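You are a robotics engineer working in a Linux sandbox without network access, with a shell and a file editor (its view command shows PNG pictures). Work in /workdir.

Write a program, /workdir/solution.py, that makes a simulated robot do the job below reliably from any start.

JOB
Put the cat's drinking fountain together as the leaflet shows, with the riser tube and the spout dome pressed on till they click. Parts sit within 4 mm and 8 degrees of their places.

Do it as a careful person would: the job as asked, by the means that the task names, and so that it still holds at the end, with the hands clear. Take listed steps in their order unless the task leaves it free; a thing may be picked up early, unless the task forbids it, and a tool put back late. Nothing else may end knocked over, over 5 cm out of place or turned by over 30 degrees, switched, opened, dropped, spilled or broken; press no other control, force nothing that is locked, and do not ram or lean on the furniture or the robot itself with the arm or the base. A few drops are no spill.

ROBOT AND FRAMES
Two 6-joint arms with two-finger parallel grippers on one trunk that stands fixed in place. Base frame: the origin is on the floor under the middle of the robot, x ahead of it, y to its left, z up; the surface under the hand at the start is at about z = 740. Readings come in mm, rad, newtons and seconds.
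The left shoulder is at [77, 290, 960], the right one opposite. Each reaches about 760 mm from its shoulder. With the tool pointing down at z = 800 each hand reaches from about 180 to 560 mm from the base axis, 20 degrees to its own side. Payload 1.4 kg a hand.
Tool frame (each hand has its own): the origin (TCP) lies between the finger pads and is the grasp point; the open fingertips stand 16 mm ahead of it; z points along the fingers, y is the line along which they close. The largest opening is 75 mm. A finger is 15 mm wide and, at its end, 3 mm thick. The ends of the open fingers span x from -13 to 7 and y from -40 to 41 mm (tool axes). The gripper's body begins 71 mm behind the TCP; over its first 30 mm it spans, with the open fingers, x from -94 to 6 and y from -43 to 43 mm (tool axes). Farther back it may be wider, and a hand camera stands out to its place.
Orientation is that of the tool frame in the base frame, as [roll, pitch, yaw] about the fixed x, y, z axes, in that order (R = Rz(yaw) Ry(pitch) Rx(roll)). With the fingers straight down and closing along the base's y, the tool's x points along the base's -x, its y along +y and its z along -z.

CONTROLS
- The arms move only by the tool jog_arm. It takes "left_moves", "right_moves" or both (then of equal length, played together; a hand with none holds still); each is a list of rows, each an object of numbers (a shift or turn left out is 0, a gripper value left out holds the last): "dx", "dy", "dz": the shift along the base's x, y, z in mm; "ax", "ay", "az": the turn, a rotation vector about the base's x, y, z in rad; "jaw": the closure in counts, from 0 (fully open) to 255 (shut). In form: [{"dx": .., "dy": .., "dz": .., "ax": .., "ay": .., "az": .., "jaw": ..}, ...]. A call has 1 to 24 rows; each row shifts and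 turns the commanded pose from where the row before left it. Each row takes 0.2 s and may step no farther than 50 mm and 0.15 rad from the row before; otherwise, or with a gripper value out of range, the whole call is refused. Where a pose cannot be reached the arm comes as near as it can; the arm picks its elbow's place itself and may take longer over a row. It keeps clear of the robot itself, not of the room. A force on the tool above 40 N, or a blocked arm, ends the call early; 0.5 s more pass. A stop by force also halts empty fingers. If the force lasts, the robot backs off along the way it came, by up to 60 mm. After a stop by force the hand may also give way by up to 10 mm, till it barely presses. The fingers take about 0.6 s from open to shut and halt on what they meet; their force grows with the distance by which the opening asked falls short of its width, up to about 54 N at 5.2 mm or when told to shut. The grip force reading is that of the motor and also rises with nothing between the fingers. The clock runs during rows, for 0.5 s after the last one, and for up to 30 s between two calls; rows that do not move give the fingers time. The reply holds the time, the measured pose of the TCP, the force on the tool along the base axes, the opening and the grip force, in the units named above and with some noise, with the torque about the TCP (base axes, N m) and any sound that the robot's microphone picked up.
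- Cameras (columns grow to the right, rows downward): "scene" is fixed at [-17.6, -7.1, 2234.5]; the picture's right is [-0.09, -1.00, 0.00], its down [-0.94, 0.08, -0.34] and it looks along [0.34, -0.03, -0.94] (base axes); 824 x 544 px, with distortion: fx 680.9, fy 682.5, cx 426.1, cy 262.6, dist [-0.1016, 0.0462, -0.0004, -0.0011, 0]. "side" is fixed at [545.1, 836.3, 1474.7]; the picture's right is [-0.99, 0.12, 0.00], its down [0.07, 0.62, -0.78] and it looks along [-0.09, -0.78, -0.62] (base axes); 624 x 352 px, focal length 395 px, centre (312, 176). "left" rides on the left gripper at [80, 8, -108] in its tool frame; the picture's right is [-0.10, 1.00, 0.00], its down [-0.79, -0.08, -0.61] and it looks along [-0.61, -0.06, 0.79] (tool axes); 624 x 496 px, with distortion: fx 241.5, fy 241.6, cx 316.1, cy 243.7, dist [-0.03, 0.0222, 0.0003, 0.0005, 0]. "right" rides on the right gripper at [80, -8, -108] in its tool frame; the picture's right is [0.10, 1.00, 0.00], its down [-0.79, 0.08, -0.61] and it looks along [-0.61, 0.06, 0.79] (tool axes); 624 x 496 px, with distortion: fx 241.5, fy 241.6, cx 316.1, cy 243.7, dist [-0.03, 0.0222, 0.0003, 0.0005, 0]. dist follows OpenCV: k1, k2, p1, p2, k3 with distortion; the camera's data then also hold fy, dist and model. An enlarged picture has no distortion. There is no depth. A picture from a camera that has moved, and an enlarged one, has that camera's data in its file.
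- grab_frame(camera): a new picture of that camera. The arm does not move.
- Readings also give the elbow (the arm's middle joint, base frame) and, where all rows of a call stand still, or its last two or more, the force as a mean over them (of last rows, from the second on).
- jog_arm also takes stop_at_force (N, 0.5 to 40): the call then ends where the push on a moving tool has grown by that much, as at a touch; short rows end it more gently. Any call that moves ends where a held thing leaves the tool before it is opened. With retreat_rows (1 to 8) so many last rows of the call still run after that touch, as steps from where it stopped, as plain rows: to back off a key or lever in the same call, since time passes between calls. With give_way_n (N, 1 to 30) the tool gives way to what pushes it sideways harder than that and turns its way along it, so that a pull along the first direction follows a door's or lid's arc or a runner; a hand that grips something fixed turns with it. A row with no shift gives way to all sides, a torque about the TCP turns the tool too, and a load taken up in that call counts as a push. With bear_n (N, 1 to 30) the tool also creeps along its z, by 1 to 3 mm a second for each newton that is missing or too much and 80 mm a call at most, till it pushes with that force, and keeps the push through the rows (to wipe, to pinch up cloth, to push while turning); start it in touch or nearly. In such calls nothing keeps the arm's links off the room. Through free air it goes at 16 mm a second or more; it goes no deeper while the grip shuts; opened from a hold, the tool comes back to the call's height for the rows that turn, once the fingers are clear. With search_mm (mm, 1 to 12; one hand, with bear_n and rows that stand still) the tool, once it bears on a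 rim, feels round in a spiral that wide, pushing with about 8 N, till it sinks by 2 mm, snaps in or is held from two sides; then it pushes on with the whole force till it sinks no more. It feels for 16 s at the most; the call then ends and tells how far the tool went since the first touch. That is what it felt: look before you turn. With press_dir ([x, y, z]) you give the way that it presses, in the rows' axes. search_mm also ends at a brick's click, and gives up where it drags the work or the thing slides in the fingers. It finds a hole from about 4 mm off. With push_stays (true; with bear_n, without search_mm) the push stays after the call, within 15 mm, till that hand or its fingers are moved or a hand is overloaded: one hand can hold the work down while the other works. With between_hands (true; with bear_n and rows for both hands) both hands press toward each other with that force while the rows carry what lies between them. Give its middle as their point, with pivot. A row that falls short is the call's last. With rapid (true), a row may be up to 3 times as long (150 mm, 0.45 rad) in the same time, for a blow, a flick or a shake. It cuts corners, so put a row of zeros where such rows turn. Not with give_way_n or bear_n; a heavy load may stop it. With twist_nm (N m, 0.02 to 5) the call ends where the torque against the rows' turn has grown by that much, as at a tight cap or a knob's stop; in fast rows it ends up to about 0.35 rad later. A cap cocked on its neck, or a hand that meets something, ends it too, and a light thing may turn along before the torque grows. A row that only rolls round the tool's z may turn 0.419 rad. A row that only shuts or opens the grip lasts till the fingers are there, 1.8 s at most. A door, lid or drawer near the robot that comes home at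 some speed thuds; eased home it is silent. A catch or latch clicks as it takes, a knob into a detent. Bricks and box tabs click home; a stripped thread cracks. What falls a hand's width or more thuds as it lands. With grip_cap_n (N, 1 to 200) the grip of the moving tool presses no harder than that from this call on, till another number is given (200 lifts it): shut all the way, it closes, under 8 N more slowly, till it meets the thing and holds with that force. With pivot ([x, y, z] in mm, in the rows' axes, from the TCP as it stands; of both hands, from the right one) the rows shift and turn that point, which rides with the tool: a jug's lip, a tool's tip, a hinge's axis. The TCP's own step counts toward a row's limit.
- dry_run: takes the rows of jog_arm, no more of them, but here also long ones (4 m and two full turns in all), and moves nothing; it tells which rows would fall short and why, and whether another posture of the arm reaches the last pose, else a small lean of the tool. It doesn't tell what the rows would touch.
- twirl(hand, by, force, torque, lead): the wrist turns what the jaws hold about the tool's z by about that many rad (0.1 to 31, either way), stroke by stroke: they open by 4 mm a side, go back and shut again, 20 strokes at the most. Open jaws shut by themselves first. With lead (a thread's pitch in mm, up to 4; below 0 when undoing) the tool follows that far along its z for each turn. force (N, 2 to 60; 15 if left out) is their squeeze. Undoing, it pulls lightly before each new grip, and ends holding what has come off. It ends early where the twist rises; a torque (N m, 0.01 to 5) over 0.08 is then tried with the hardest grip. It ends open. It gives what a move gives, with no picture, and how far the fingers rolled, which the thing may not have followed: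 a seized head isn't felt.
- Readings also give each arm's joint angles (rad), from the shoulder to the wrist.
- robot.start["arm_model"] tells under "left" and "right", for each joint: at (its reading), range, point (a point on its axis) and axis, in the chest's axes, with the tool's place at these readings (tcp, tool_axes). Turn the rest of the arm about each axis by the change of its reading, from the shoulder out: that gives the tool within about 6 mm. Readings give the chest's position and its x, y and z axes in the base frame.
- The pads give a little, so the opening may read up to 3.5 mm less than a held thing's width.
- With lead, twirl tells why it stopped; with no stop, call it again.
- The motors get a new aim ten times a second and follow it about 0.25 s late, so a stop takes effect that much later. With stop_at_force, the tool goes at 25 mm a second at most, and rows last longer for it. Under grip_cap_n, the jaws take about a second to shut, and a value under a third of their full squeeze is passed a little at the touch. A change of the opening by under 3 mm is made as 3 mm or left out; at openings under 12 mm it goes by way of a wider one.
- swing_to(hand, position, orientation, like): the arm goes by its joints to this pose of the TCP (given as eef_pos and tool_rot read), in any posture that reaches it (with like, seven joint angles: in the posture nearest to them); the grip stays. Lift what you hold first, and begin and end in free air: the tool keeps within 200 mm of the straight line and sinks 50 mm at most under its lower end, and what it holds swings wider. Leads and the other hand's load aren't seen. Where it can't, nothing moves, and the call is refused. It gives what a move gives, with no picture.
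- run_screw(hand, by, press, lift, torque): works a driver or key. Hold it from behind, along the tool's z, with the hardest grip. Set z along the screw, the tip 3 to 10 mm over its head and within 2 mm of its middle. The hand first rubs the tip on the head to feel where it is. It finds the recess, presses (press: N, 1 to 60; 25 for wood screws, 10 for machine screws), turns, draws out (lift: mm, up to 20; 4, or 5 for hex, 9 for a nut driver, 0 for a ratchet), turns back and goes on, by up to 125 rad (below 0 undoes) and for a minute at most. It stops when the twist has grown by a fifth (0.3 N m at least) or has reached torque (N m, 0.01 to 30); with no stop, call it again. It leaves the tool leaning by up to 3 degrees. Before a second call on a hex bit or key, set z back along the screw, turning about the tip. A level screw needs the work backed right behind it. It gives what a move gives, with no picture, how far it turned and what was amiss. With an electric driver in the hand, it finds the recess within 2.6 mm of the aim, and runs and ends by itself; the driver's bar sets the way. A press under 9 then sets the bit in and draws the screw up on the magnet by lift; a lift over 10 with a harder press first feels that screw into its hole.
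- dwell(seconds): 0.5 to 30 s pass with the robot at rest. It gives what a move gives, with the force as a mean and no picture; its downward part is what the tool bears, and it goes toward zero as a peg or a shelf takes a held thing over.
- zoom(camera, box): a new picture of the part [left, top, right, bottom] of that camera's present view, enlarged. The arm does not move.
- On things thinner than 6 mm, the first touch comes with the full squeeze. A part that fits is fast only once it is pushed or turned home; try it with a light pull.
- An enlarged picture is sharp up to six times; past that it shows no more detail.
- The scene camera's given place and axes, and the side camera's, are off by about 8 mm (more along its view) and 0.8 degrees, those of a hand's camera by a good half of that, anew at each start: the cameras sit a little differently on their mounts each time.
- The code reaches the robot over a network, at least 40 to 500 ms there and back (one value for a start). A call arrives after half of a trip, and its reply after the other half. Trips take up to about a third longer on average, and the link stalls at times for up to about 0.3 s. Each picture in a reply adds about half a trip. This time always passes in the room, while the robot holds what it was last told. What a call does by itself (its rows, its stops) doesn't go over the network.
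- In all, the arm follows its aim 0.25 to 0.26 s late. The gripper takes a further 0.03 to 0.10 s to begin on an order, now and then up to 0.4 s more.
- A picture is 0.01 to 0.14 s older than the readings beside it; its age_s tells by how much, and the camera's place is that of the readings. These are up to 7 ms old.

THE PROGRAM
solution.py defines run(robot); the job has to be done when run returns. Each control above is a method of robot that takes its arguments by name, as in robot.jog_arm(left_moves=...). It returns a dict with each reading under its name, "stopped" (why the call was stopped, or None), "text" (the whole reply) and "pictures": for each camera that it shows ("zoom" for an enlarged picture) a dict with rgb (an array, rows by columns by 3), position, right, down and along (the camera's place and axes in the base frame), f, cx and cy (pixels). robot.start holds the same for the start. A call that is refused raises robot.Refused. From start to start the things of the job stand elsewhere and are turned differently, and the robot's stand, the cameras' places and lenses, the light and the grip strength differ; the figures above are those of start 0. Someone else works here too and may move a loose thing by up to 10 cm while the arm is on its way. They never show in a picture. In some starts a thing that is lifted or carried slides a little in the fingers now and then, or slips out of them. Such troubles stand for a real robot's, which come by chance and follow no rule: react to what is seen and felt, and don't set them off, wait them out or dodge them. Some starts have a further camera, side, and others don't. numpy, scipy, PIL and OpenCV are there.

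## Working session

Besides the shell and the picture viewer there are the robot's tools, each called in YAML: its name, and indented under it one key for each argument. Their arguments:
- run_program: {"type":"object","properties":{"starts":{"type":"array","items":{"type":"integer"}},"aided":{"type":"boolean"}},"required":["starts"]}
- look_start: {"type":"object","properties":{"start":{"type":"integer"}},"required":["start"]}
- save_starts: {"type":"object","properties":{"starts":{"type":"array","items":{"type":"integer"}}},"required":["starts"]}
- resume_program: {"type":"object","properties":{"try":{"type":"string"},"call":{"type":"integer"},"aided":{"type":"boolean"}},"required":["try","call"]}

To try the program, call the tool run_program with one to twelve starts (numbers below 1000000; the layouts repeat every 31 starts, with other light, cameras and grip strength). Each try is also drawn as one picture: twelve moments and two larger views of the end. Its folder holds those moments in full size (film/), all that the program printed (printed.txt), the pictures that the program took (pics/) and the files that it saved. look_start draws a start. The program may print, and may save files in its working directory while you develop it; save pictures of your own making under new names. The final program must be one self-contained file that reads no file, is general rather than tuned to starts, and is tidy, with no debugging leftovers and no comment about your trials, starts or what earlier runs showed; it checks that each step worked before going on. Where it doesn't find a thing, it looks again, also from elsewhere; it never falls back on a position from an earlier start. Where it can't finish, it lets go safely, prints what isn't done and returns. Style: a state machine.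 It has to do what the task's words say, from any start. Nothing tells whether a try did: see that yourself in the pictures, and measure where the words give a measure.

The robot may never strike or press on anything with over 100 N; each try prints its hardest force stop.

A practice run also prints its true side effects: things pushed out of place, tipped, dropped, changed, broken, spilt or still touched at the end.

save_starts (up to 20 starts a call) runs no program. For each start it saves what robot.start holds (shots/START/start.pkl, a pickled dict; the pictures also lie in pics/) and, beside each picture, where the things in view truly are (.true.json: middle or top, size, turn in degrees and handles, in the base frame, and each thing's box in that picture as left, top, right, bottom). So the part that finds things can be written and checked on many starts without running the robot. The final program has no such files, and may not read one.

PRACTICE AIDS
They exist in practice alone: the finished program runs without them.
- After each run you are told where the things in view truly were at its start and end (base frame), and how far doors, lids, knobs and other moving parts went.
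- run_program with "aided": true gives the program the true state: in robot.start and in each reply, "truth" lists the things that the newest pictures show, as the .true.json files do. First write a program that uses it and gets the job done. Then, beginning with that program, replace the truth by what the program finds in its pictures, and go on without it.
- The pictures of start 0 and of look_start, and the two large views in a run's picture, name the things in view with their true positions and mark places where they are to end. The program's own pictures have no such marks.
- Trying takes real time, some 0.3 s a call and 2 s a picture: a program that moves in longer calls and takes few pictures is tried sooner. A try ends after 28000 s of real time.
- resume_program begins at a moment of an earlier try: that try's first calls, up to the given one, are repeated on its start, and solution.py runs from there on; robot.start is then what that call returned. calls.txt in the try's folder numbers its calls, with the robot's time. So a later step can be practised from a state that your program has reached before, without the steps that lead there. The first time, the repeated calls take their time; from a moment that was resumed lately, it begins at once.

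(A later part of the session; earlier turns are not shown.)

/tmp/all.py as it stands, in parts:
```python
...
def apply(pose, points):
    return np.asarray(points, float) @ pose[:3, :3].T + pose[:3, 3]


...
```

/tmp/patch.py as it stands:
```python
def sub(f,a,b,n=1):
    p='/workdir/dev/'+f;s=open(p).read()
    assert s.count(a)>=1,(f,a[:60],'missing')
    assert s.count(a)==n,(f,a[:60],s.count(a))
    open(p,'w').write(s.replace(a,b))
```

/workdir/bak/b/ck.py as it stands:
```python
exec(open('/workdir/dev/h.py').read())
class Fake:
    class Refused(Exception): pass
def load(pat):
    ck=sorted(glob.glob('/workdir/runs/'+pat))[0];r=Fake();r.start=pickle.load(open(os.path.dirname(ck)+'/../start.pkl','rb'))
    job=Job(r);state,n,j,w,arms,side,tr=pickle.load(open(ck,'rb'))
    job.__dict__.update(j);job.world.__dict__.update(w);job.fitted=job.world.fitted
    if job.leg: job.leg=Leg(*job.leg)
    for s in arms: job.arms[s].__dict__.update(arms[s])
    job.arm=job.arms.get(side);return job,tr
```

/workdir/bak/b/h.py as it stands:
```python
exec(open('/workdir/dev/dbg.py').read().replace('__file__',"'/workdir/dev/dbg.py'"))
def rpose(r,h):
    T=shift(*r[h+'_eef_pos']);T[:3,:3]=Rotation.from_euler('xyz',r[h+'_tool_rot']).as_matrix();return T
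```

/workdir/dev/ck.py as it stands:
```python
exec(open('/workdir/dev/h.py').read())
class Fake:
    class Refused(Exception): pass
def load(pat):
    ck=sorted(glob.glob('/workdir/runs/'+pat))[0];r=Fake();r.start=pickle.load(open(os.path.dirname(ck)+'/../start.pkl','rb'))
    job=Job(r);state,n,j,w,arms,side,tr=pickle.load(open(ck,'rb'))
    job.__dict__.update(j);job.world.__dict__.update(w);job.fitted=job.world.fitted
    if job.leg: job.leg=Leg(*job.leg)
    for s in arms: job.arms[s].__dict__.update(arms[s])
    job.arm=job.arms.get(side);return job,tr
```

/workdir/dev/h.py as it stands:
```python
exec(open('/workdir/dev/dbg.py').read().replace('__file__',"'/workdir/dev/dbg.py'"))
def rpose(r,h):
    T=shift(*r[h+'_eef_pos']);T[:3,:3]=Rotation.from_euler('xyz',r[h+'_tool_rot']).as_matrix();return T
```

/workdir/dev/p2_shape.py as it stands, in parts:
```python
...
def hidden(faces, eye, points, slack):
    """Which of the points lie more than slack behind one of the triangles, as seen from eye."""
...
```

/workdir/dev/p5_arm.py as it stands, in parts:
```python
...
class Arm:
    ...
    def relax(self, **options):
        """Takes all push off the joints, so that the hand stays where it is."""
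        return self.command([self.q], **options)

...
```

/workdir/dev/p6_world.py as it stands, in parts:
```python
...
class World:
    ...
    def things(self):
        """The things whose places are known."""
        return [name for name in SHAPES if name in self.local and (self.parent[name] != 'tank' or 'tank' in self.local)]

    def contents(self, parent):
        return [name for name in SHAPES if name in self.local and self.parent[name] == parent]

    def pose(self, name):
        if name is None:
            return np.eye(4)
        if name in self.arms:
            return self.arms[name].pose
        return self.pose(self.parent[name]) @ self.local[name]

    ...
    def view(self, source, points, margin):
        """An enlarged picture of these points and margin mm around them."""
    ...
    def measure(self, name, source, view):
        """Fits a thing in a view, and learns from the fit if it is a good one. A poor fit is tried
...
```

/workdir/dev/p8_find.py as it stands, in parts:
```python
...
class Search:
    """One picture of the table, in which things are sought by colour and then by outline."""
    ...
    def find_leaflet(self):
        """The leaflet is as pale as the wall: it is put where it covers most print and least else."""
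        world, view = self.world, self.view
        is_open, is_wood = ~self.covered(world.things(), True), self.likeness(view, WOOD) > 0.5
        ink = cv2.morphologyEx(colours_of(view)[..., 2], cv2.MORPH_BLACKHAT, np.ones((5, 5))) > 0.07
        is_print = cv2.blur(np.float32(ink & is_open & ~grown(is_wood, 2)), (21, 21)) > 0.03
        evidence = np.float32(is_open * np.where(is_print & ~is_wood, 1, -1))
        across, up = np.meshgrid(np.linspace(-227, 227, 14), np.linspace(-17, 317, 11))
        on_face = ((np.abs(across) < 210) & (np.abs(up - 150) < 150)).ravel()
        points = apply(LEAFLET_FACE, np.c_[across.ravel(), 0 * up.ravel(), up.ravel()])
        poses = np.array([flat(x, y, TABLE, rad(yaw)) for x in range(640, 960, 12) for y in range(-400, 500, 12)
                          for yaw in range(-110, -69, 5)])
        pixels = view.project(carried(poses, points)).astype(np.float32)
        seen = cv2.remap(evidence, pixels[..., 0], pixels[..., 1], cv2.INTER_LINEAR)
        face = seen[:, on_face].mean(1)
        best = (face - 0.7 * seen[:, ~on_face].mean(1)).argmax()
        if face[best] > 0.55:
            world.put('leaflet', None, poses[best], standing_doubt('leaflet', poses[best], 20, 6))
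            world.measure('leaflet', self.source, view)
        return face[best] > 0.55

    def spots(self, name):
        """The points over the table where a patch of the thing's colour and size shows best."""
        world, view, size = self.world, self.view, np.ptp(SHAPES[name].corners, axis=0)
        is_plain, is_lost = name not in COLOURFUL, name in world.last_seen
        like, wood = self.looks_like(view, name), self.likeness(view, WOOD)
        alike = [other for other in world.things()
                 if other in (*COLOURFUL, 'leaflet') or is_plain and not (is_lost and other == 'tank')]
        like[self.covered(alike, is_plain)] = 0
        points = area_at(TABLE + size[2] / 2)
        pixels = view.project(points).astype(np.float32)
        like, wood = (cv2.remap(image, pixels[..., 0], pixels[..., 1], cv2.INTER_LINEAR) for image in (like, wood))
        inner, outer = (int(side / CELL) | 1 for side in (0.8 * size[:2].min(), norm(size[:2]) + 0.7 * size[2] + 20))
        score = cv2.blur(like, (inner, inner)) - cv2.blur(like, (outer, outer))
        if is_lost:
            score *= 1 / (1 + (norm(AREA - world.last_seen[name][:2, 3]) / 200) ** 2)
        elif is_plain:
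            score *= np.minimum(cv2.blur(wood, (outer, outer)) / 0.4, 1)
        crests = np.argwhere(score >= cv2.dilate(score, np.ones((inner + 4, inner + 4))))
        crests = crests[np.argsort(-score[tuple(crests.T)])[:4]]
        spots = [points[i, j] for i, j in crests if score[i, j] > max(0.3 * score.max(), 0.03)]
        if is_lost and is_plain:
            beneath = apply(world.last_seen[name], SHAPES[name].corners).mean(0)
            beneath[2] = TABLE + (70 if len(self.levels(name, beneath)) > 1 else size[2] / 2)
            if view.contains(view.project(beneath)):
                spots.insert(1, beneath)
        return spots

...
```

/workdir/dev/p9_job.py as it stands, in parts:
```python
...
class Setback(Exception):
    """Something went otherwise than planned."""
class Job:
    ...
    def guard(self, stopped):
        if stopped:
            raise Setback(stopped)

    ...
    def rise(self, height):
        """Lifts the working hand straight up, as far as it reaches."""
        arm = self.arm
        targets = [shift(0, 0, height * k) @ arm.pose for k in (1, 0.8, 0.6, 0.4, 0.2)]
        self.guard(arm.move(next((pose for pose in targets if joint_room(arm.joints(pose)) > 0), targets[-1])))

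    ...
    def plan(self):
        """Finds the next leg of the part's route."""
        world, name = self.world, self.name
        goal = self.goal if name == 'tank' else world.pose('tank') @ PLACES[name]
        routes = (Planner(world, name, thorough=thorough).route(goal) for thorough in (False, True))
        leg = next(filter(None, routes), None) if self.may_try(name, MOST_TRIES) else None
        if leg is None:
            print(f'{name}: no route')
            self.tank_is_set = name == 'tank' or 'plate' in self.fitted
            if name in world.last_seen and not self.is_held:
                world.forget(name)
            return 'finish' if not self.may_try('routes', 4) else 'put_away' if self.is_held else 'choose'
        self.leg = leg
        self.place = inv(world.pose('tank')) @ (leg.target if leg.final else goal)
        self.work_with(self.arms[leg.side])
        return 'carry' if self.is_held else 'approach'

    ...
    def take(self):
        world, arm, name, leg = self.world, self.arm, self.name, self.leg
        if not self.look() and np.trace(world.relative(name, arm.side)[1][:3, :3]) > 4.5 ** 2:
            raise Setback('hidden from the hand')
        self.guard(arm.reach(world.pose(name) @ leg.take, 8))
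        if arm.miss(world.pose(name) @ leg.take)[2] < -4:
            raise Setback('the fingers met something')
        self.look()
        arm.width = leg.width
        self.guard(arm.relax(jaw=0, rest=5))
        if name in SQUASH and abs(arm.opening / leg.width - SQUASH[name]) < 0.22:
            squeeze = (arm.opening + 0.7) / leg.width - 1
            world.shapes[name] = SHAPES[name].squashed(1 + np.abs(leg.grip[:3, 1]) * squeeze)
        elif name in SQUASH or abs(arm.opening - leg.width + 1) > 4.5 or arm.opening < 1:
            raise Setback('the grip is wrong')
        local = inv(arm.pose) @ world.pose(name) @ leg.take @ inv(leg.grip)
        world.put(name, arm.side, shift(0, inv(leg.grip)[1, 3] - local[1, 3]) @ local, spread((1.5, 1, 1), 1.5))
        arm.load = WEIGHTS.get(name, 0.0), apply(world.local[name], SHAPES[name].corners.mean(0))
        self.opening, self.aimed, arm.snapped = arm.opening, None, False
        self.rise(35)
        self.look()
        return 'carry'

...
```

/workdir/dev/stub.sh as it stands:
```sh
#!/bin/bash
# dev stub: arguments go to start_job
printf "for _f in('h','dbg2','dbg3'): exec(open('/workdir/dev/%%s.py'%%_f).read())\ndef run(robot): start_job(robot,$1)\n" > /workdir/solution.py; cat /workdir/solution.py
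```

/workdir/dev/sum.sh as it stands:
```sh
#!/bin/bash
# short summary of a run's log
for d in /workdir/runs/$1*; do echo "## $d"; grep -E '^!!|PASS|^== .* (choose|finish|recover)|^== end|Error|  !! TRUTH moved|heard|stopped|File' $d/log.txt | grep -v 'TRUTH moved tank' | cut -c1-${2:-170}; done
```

```bash
cd /workdir; cat dev/p4_fit.py
```

```text
# ---------------------------------------------------------------- fitting shapes to pictures

EDGE_BIAS = 0.03  # mm: the error of a shape's edges that no number of points averages out


class View:
    """A picture without distortion, and the pose of its camera."""

    def __init__(self, picture, pose=None):
        self.rgb = np.ascontiguousarray(picture['rgb'])
        self.focal = float(picture['f'])
        self.centre = np.array([picture['cx'], picture['cy']], float) - 0.5
        self.size = np.array(self.rgb.shape[1::-1])
        if picture.get('dist') is not None:
            lens = np.array([[self.focal, 0, self.centre[0]],
                             [0, picture.get('fy', self.focal), self.centre[1]], [0, 0, 1]])
            ideal = lens.copy()
            ideal[1, 1] = self.focal
            self.rgb = cv2.undistort(self.rgb, lens, np.array(picture['dist'], float), None, ideal)
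        self.pose = camera_pose(picture) if pose is None else pose
        self.levels = [cv2.GaussianBlur(self.rgb.astype(np.float32), (0, 0), 0.6)]
        self.maps = {}

    @property
    def eye(self):
        return self.pose[:3, 3]

    def level(self, k):
        while len(self.levels) <= k:
            self.levels.append(cv2.pyrDown(self.levels[-1]))
        return self.levels[k]

    def project(self, points):
        seen = apply(inv(self.pose), points)
        return seen[..., :2] / np.maximum(seen[..., 2:], 1.0) * self.focal + self.centre

    def on_level(self, pixels, z):
        """Where the rays through these pixels meet the level plane at height z."""
        pixels = np.asarray(pixels, float)
        rays = np.concatenate([(pixels - self.centre) / self.focal, np.ones_like(pixels[..., :1])], -1)
        rays = rays @ self.pose[:3, :3].T
        return self.eye + rays * (z - self.eye[2]) / np.minimum(rays[..., 2:], -1e-3)

    def contains(self, pixels, margin=3):
        return ((pixels > margin) & (pixels < self.size - 1 - margin)).all(-1)

    def sample(self, pixels, level=0):
        pixels = (pixels / 2 ** level).astype(np.float32)
        return cv2.remap(self.level(level), pixels[..., 0], pixels[..., 1], cv2.INTER_LINEAR,
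                         borderMode=cv2.BORDER_REPLICATE)


def camera_pose(picture):
    pose = shift(*picture['position'])
    axes = np.array([picture['right'], picture['down'], picture['along']], float).T
    pose[:3, :3] = Rotation.from_matrix(axes).as_matrix()
    return pose


class Edges:
    """The edge points of a shape that show in a view, with the triangles of screen in the way."""

    def __init__(self, view, shape, pose, screen=None, most=700):
        index, outline, side = shape.edges_seen(apply(inv(pose), view.eye), pose[2, :3])
        world = apply(pose, shape.points[index])
        keep = view.contains(view.project(world))
        if screen is not None:
            keep[keep] = ~hidden(screen, view.eye, world[keep], 0.6)
        self.length = shape.length[index[keep]].sum()
        self.share = self.length / max(shape.length[index].sum(), 1e-6)
        keep = np.flatnonzero(keep)
        if len(keep) > most:
            keep = keep[np.linspace(0, len(keep) - 1, most).astype(int)]
        self.view, self.index, self.outline = view, index[keep], outline[keep]
        self.points = shape.points[self.index]
        self.along = shape.along[self.index] * -side[keep, None]
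        self.tint = np.where(self.outline[:, None], shape.tint[self.index], np.float32(1 / 3))
        self.weight = np.minimum(shape.length[self.index] / 2.5, 1)

    def place(self, pose):
        """Pixels of the points, and the unit normals of their edges, toward the lighter side."""
        pixels = self.view.project(apply(pose, self.points))
        ahead = self.view.project(apply(pose, self.points + 0.1 * self.along)) - pixels
        ahead /= np.maximum(norm(ahead), 1e-9)[:, None]
        return pixels, np.c_[-ahead[:, 1], ahead[:, 0]]

    def contrast(self, pixels, normals, level, reach):
        """The colour step across each edge, at offsets of -reach to reach pixels of that level."""
        across = np.arange(-reach - 1, reach + 2)[None, :, None] * normals[:, None] * 2 ** level
        along = np.c_[normals[:, 1], -normals[:, 0]][:, None] * 1.5 * 2 ** level
        line = sum(self.view.sample(pixels[:, None] + across + k * along, level) for k in (-1, 0, 1))
        change = line[:, 2:] - line[:, :-2]
        expected = np.einsum('ijk,ik->ij', change, self.tint)
        return np.maximum(expected, 0.2 * norm(change)) / (line.mean((1, 2))[:, None] + 90)

    def slopes(self, pose, normals):
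        """How far each edge moves along its normal (pixels) with a nudge of the pose."""
        world = apply(pose, self.points)
        seen = apply(inv(self.view.pose), world)
        grad = np.c_[normals, -np.einsum('ij,ij->i', normals, seen[:, :2]) / seen[:, 2]]
        grad = (grad * (self.view.focal / seen[:, 2:])) @ self.view.pose[:3, :3].T
        return np.c_[grad, np.cross(world - pose[:3, 3], grad)]

    def nearest(self, pose, level, width):
        """For each point: its edge's normal, the offset (pixels) to the picture's edges nearby,
        and how much that offset can be trusted."""
        pixels, normals = self.place(pose)
        reach = int(np.ceil(2.5 * width)) + 1
        step = self.contrast(pixels, normals, level, reach)
        before, here, after = step[:, :-2], step[:, 1:-1], step[:, 2:]
        peak = (here >= before) & (here > after)
        offset = np.arange(1 - reach, reach) + 0.5 * (before - after) / np.minimum(before + after - 2 * here, -1e-6)
        pull = peak * salience(here) * np.exp(-0.5 * (np.clip(offset, -99, 99) / width) ** 2)
        total = pull.sum(1)
        mean = (pull * offset * peak).sum(1) / np.maximum(total, 1e-9)
        return normals, mean * 2 ** level, total / (total + 0.25) * self.weight

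    def match(self, pose, level=0):
        """The share of the edges that the picture shows right where they should be."""
        if len(self.index) < 8:
            return 0.0
        step = self.contrast(*self.place(pose), level, 4)
        near = step[:, 3:6].max(1)
        crest = near >= np.maximum(step[:, 2], step[:, 6])
        return float(np.average(salience(near) * crest, weights=self.weight))


def salience(step):
    return step ** 2 / (step ** 2 + 0.1 ** 2)


class Fit:
    """A fitted pose, how well it matches, what share and length of the shape's edges showed, and its
    information matrix."""

    def __init__(self, pose, match=0.0, share=0.0, length=0.0, info=np.zeros((6, 6))):
        self.pose, self.match, self.share, self.length, self.info = pose, match, share, length, info
        self.is_good = match >= 0.37 and share >= 0.12


def spread(mm, degrees):
    """A covariance of a pose from standard deviations, one or three for shift and for turn."""
    return np.diag(np.r_[np.broadcast_to(mm, 3), np.broadcast_to(rad(degrees), 3)] ** 2)


def refine(view, shape, pose, cov, screen=None, prior=None, coarse=2):
    """Moves pose until the shape's edges lie on the picture's, held to the prior by cov."""
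    prior = pose if prior is None else prior
    scale = view.focal / norm(apply(pose, shape.corners.mean(0)) - view.eye)
    stiff = np.linalg.inv(cov)
    seen_from = None
    for level, width in [(k, 1.6) for k in range(coarse, -1, -1)] + [(0, 0.9)]:
        eye = apply(inv(pose), view.eye)
        if seen_from is None or norm(eye - seen_from) > 0.01 * norm(eye):
            edges, seen_from = Edges(view, shape, pose, screen, 600), eye
        if len(edges.index) < 8:
            return Fit(pose)
        for _ in range(6):
            normals, offset, trust = edges.nearest(pose, level, width)
            slopes = edges.slopes(pose, normals)
            trust = trust / ((2.0 * width * 2 ** level) ** 2 + (EDGE_BIAS * scale) ** 2 * trust.sum())
            info = slopes.T @ (slopes * trust[:, None])
            step = np.linalg.solve(info + stiff, slopes.T @ (trust * offset) - stiff @ between(prior, pose))
            pose = nudge(pose, 1.3 * step)
            if np.abs(slopes @ step).max() < 0.1 * 2 ** level:
                break
    return Fit(pose, max(edges.match(pose, k) for k in range(1 + (scale > 5))), edges.share, edges.length, info)


def slide(view, shape, pose, reach, screen=None, count=1):
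    """The best poses (score, pose) found by sliding the shape across the picture by up to reach mm."""
    edges = Edges(view, shape, pose, screen, 250)
    if len(edges.index) < 8:
        return []
    scale = view.focal / apply(inv(view.pose) @ pose, edges.points.mean(0))[2]
    pixels, normals = edges.place(pose)
    size = np.ptp(pixels, axis=0).max()
    level = int(np.clip(np.ceil(np.log2(max(min(reach * scale / 25, size / 40), size / 150))), 0, 4))
    span = int(np.clip(reach * scale / 2 ** level, 2, MAP_BORDER - 2))
    bins = np.round(np.arctan2(normals[:, 1], normals[:, 0]) / np.pi * 8).astype(int) % 16
    cells = np.round(pixels / 2 ** level).astype(int) + MAP_BORDER
    score = np.zeros((2 * span + 1, 2 * span + 1), np.float32)
    for (u, v), k, tint, weight in zip(cells, bins, edges.tint.tolist(), edges.weight):
        score += weight * edge_maps(view, level, tuple(tint))[k, v - span:v + span + 1, u - span:u + span + 1]
    score *= min(edges.share / 0.6, 1) ** 0.5 / edges.weight.sum()
    crests = np.argwhere(score >= cv2.dilate(score, np.ones((5, 5))))
    crests = crests[np.argsort(-score[tuple(crests.T)])[:count]]
    moves = (crests[:, ::-1] - span) * 2 ** level / scale @ view.pose[:3, :2].T
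    return [(float(score[v, u]), shift(*move) @ pose) for (v, u), move in zip(crests, moves)]


def locate(view, shape, prior, cov, screen=None):
    """The best fit of a shape that is expected at prior, give or take cov."""
    stiff = np.linalg.inv(cov)
    reach = 3 * np.sqrt(np.linalg.eigvalsh(cov[:3, :3])[-1])
    fits = [refine(view, shape, prior, cov, screen, prior, coarse) for coarse in (1, 2)]
    if reach > 4:
        found = slide(view, shape, prior, reach, screen, 3)
        fits += [refine(view, shape, pose, cov, screen, prior) for score, pose in found
                 if score > 0.75 * found[0][0]]

    def merit(fit):
        off = between(prior, fit.pose)
        return fit.match - 0.002 * (off @ stiff @ off)

    return max(fits, key=merit)


MAP_BORDER = 80


def edge_maps(view, level, tint):
    """For sixteen directions, how clearly the picture rises in that tint at or beside each pixel."""
    if (level, tint) not in view.maps:
        image = view.level(level)
        mixed = image @ np.float32(tint)
        gx, gy = cv2.Sobel(mixed, -1, 1, 0, scale=0.25), cv2.Sobel(mixed, -1, 0, 1, scale=0.25)
        steep = np.hypot(gx, gy) + 1e-6
        clear = salience(0.7 * steep / (cv2.blur(image.mean(2), (5, 5)) + 30))
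        maps = []
        for a in np.arange(16) * np.pi / 8:
            lined = np.maximum((np.float32(np.cos(a)) * gx + np.float32(np.sin(a)) * gy) / steep, 0) ** 8
            maps.append(np.pad(cv2.GaussianBlur(clear * lined, (0, 0), 0.7), MAP_BORDER))
        view.maps[level, tint] = np.array(maps)
    return view.maps[level, tint]
```

```bash
cd /workdir; cat > /tmp/p1.py <<'P'
exec(open('/tmp/patch.py').read())
sub('p8_find.py','''            world.measure('leaflet', self.source, view)
        return face[best] > 0.55
''','''            world.measure('leaflet', self.source, view)
            self.drop_prints()
        return face[best] > 0.55

    def drop_prints(self):
        """Drops the things that turn out to be mere pictures on the leaflet."""
        world = self.world
        paper = apply(world.pose('leaflet'), SHAPES['leaflet'].faces)
        for name in set(world.contents(None)) - {'leaflet'}:
            if hidden(paper, self.view.eye, world.pose(name)[None, :3, 3], 5)[0]:
                del world.local[name]
''')
sub('p8_find.py','''        elif is_plain:
            score *=''','''        else:
            score *=''')
sub('p9_job.py','''            if name in world.last_seen and not self.is_held:
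''','''            if not self.is_held and (name in world.last_seen or name != 'tank' and self.tries['routes']):
''')
sub('p9_job.py','''        self.guard(arm.relax(jaw=0, rest=5))
        if name in SQUASH and''','''        self.guard(arm.relax(jaw=0.8 * leg.width * (name in SQUASH), rest=5))
        local = inv(arm.pose) @ world.pose(name) @ leg.take @ inv(leg.grip)
        if name in SQUASH:  # it bulges, so it is lifted clear before the full squeeze
            self.rise(7)
            self.guard(arm.relax(jaw=0, rest=5))
        if name in SQUASH and''')
sub('p9_job.py','''            raise Setback('the grip is wrong')
        local = inv(arm.pose) @ world.pose(name) @ leg.take @ inv(leg.grip)
''','''            raise Setback('the grip is wrong')
''')
P
cat /tmp/patch.py; python /tmp/p1.py; grep -n "def hidden" -A16 dev/p2_shape.py; dev/sum.sh 033_start42 190 | sed -n 4,70p
```

```text
def sub(f,a,b,n=1):
    p='/workdir/dev/'+f;s=open(p).read()
    assert s.count(a)>=1,(f,a[:60],'missing')
    assert s.count(a)==n,(f,a[:60],s.count(a))
    open(p,'w').write(s.replace(a,b))
134:def hidden(faces, eye, points, slack):
135-    """Which of the points lie more than slack behind one of the triangles, as seen from eye."""
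136-    faces = faces - eye
137-    normals = np.cross(faces[:, 1] - faces[:, 0], faces[:, 2] - faces[:, 0])
138-    offsets = np.einsum('ij,ij->i', normals, faces[:, 0])
139-    front = offsets < 0
140-    faces, planes = faces[front], normals[front] / offsets[front, None]
141-    rays = points - eye
142-    rays = (rays * (1 - slack / norm(rays))[:, None]).astype(np.float32)
143-    hit = rays @ planes.T.astype(np.float32) > 1
144-    for k in range(3):
145-        hit &= rays @ np.cross(faces[:, k], faces[:, k - 2]).T.astype(np.float32) <= 0
146-    return hit.any(1)
147-
148-
  !! TRUTH moved pump [468.0, 0.0, 763.0] -155.0 -> [472.0, -2.0, 765.0] -146.0 #67
  PASS pump 8.2 w4.5 True height -0.7 -> -0.4 [ 0.1  1.4 -0.6  0.4  0.2 -0.1] ([744.0, 791.0], 1)
== #82 t=141 real=302 choose pump true c=[346.0, -108.0, 767.0] yaw=-1.0 tilt=0 z=[744.0, 790.0] | est [350.7 -99.4 744.3] yaw 0.4 lean 0.4
  !! TRUTH moved foam [335.0, 5.0, 755.0] 31.0 -> [336.0, 6.0, 755.0] 24.0 #89
  PASS foam 34 w0.0 True height 21.7 -> 21.8 [ 0.5 -2.3 21.7  0.0  0.1  0.2] ([766.0, 797.0], 2)
  PASS foam 8.2 w4.5 True height 0.1 -> -0.0 [ 0.9  0.7 -0.3  0.2  0.6 -0.2] ([744.0, 775.0], 2)
== #109 t=181 real=376 choose foam true c=[346.0, -141.0, 759.0] yaw=1.0 tilt=0 z=[744.0, 774.0] | est [ 351.4 -134.5  744.2] yaw 1.3 lean 0.1
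  !! TRUTH moved cover [466.0, 175.0, 760.0] 1.0 -> [461.0, 174.0, 760.0] 3.0 #119
  PASS cover 34 w0.0 True height 22.4 -> 22.1 [ 3.1  1.4 22.0 -0.1 -0.1  0.3] ([766.0, 807.0], 1)
  PASS cover 8.2 w0 False height 10.5 -> 9.7 [ 0.8 -4.0  9.3 -0.5 -0.3 -0.1] ([753.0, 794.0], 1)
  PASS cover 8.2 w4.5 False height 7.0 -> 9.7 [ 0.8 -4.0  9.3 -0.5 -0.3 -0.1] ([753.0, 794.0], 1)
  PASS cover 8.2 w0 False height 11.2 -> 10.0 [ 1.2 -4.0  9.4 -0.5 -0.5 -0.0] ([753.0, 794.0], 1)
  PASS cover 8.2 w4.5 False height 7.0 -> 10.0 [ 1.2 -4.0  9.4 -0.5 -0.5 -0.0] ([753.0, 794.0], 1)
  PASS cover 8.2 w0 False height 11.3 -> 10.0 [ 1.7 -4.2  9.3 -0.6 -0.6  0.3] ([753.0, 795.0], 1)
  PASS cover 8.2 w4.5 False height 8.2 -> 10.0 [ 1.7 -4.2  9.3 -0.6 -0.6  0.3] ([753.0, 795.0], 1)
  PASS cover 8.2 w0 False height 10.0 -> 9.6 [ 0.4 -4.5  9.2 -0.4 -0.2 -0.0] ([753.0, 794.0], 1)
  PASS cover 8.2 w4.5 False height 7.7 -> 9.6 [ 0.4 -4.5  9.2 -0.4 -0.2 -0.0] ([753.0, 794.0], 1)
  PASS cover 8.2 w0 False height 11.2 -> 10.0 [ 0.7 -4.5  9.4 -0.7 -0.3 -0.1] ([753.0, 794.0], 1)
  PASS cover 8.2 w4.5 False height 8.5 -> 10.0 [ 0.7 -4.5  9.4 -0.7 -0.3 -0.1] ([753.0, 794.0], 1)
  PASS cover 8.2 w0 False height 10.5 -> 9.3 [ 1.6 -2.7  8.8 -0.5 -0.2  0.3] ([753.0, 794.0], 1)
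  PASS cover 8.2 w4.5 False height 6.9 -> 9.3 [ 1.6 -2.7  8.8 -0.5 -0.2  0.3] ([753.0, 794.0], 1)
!! setback does not go in
== #181 t=309 real=668 recover cover true c=[344.0, -118.0, 777.0] yaw=-1.0 tilt=1 z=[757.0, 798.0] | est [ 347.9 -113.4  758.1] yaw -0.4 lean 1.2
== #184 t=314 real=682 choose cover true c=[344.0, -118.0, 894.0] yaw=-1.0 tilt=1 z=[873.0, 915.0] | est [ 347.1 -113.   874.2] yaw -0.5 lean 1.4
  PASS cover 34 w0.0 True height 21.4 -> 21.2 [-1.7  0.3 21.1  0.0  0.2  0.2] ([765.0, 806.0], 0)
  PASS cover 8.2 w4.5 True height -1.1 -> -0.4 [-0.6  1.0 -0.5  0.2 -0.0  0.1] ([744.0, 784.0], 0)
== #222 t=378 real=807 choose cover true c=[345.0, -120.0, 764.0] yaw=-1.0 tilt=0 z=[744.0, 784.0] | est [ 350.5 -114.2  744.4] yaw -0.4 lean 0.2
  PASS riser 12 w4.5 True height 0.7 -> -1.3 [ 5.5  0.5 -1.7 -0.3 -1.9 -0.1] ([779.0, 864.0], 1)
  #248 right {} F [0.3, 0.3, 18.1] op 14.9 50.2 | heard: snap
== #253 t=424 real=894 choose riser true c=[346.0, -99.0, 821.0] yaw=-70.0 tilt=0 z=[778.0, 863.0] | est [350.6 -93.1 778.2] yaw -0.2 lean 0.1
  PASS deck 69 w4.5 True height 59.5 -> 59.8 [-0.9  1.9 59.4 -0.2  0.0  0.3] ([853.0, 878.0], 0)
  PASS deck 31 w2.5 True height 23.7 -> 22.9 [-0.7  1.2 22.8 -0.0  0.0  0.1] ([817.0, 841.0], 0)
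== #288 t=483 real=996 choose deck true c=[344.0, -134.0, 806.0] yaw=-1.0 tilt=0 z=[794.0, 818.0] | est [ 349.  -127.4  794.3] yaw 0.1 lean 0.4
  !! TRUTH moved filter [298.0, 254.0, 749.0] 131.0 -> [298.0, 251.0, 749.0] 124.0 #298
!! setback no room for the hand
== #303 t=513 real=1036 recover filter true c=[345.0, -164.0, 851.0] yaw=179.0 tilt=0 z=[842.0, 860.0] | est [ 351.4 -156.6  841.3] yaw 179.9 lean 1.1
== #306 t=517 real=1042 choose filter true c=[344.0, -162.0, 883.0] yaw=179.0 tilt=1 z=[874.0, 893.0] | est [ 349.2 -154.5  875. ] yaw 179.7 lean 1.2
  !! TRUTH moved filter [398.0, 19.0, 751.0] 119.0 -> [401.0, 16.0, 750.0] 119.0 #310
  PASS filter 5.3 w4.5 True height -1.4 -> -0.9 [ 2.5 -0.8 -1.0  0.1 -0.1  0.2] ([797.0, 815.0], 0)
== #340 t=581 real=1141 choose filter true c=[347.0, -164.0, 806.0] yaw=-1.0 tilt=0 z=[797.0, 815.0] | est [ 353.  -158.   797.2] yaw 0.0 lean 0.3
  PASS plate 38 w4.5 True height 24.1 -> 24.9 [-0.1  1.5 24.2  0.3  0.2 -0.1] ([843.0, 871.0], 0)
  PASS plate 6 w2.5 True height -0.4 -> 0.2 [ 1.2  1.0 -0.3  0.2 -0.1  0.0] ([819.0, 846.0], 0)
== #372 t=630 real=1238 choose plate true c=[347.0, -134.0, 833.0] yaw=-1.0 tilt=0 z=[819.0, 846.0] | est [ 352.4 -127.5  819.3] yaw -0.3 lean 0.3
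  PASS dome 15 w4.5 True height 2.9 -> 2.8 [ 1.4  0.8  2.5  0.4 -0.2  0.1] ([850.0, 885.0], 1)
  #396 right {} F [-0.4, -0.6, 17.8] op 47.9 49.6 | heard: snap
== #401 t=677 real=1328 choose dome true c=[347.0, -99.0, 866.0] yaw=-81.0 tilt=0 z=[849.0, 883.0] | est [351.6 -92.3 848.6] yaw 89.8 lean 0.4
== #401 t=677 real=1328 finish dome 
== end #402 t=681 real=1332 ['pump', 'foam', 'cover', 'riser', 'deck', 'filter', 'plate', 'dome']
```

```bash
cd /workdir; dev/stub.sh ""; python - <<'P'
exec(open('/workdir/dev/ck.py').read())
def pic(f): return dict(json.load(open(f[:-3]+'json')),rgb=np.array(Image.open(f).convert('RGB')))
run='/workdir/runs/033_start50'
job,tr=load('033_start50/ck/0031_inspect.pkl');w=job.world
pics=sorted(glob.glob(run+'/pics/*zoom.png'),key=lambda g:int(os.path.basename(g).split('_')[0]))
p=pic(pics[4]);w.robot.zoom=lambda **k:{'pictures':{'zoom':p}}
s=Search(w,'scene');print(w.things());s.drop_prints();print(w.things());print(s.spots('riser'))
del w.local['leaflet'];print(s.spots('riser'))
P
```

```text
for _f in('h','dbg2','dbg3'): exec(open('/workdir/dev/%s.py'%_f).read())
def run(robot): start_job(robot,)
['tank', 'pump', 'foam', 'cover', 'riser', 'deck', 'filter', 'plate', 'dome', 'stand', 'leaflet']
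['tank', 'pump', 'foam', 'cover', 'deck', 'filter', 'plate', 'dome', 'stand', 'leaflet']
[array([ 304. , -216. ,  782.5])]
[array([ 304. , -216. ,  782.5]), array([672. , -60. , 782.5])]
```

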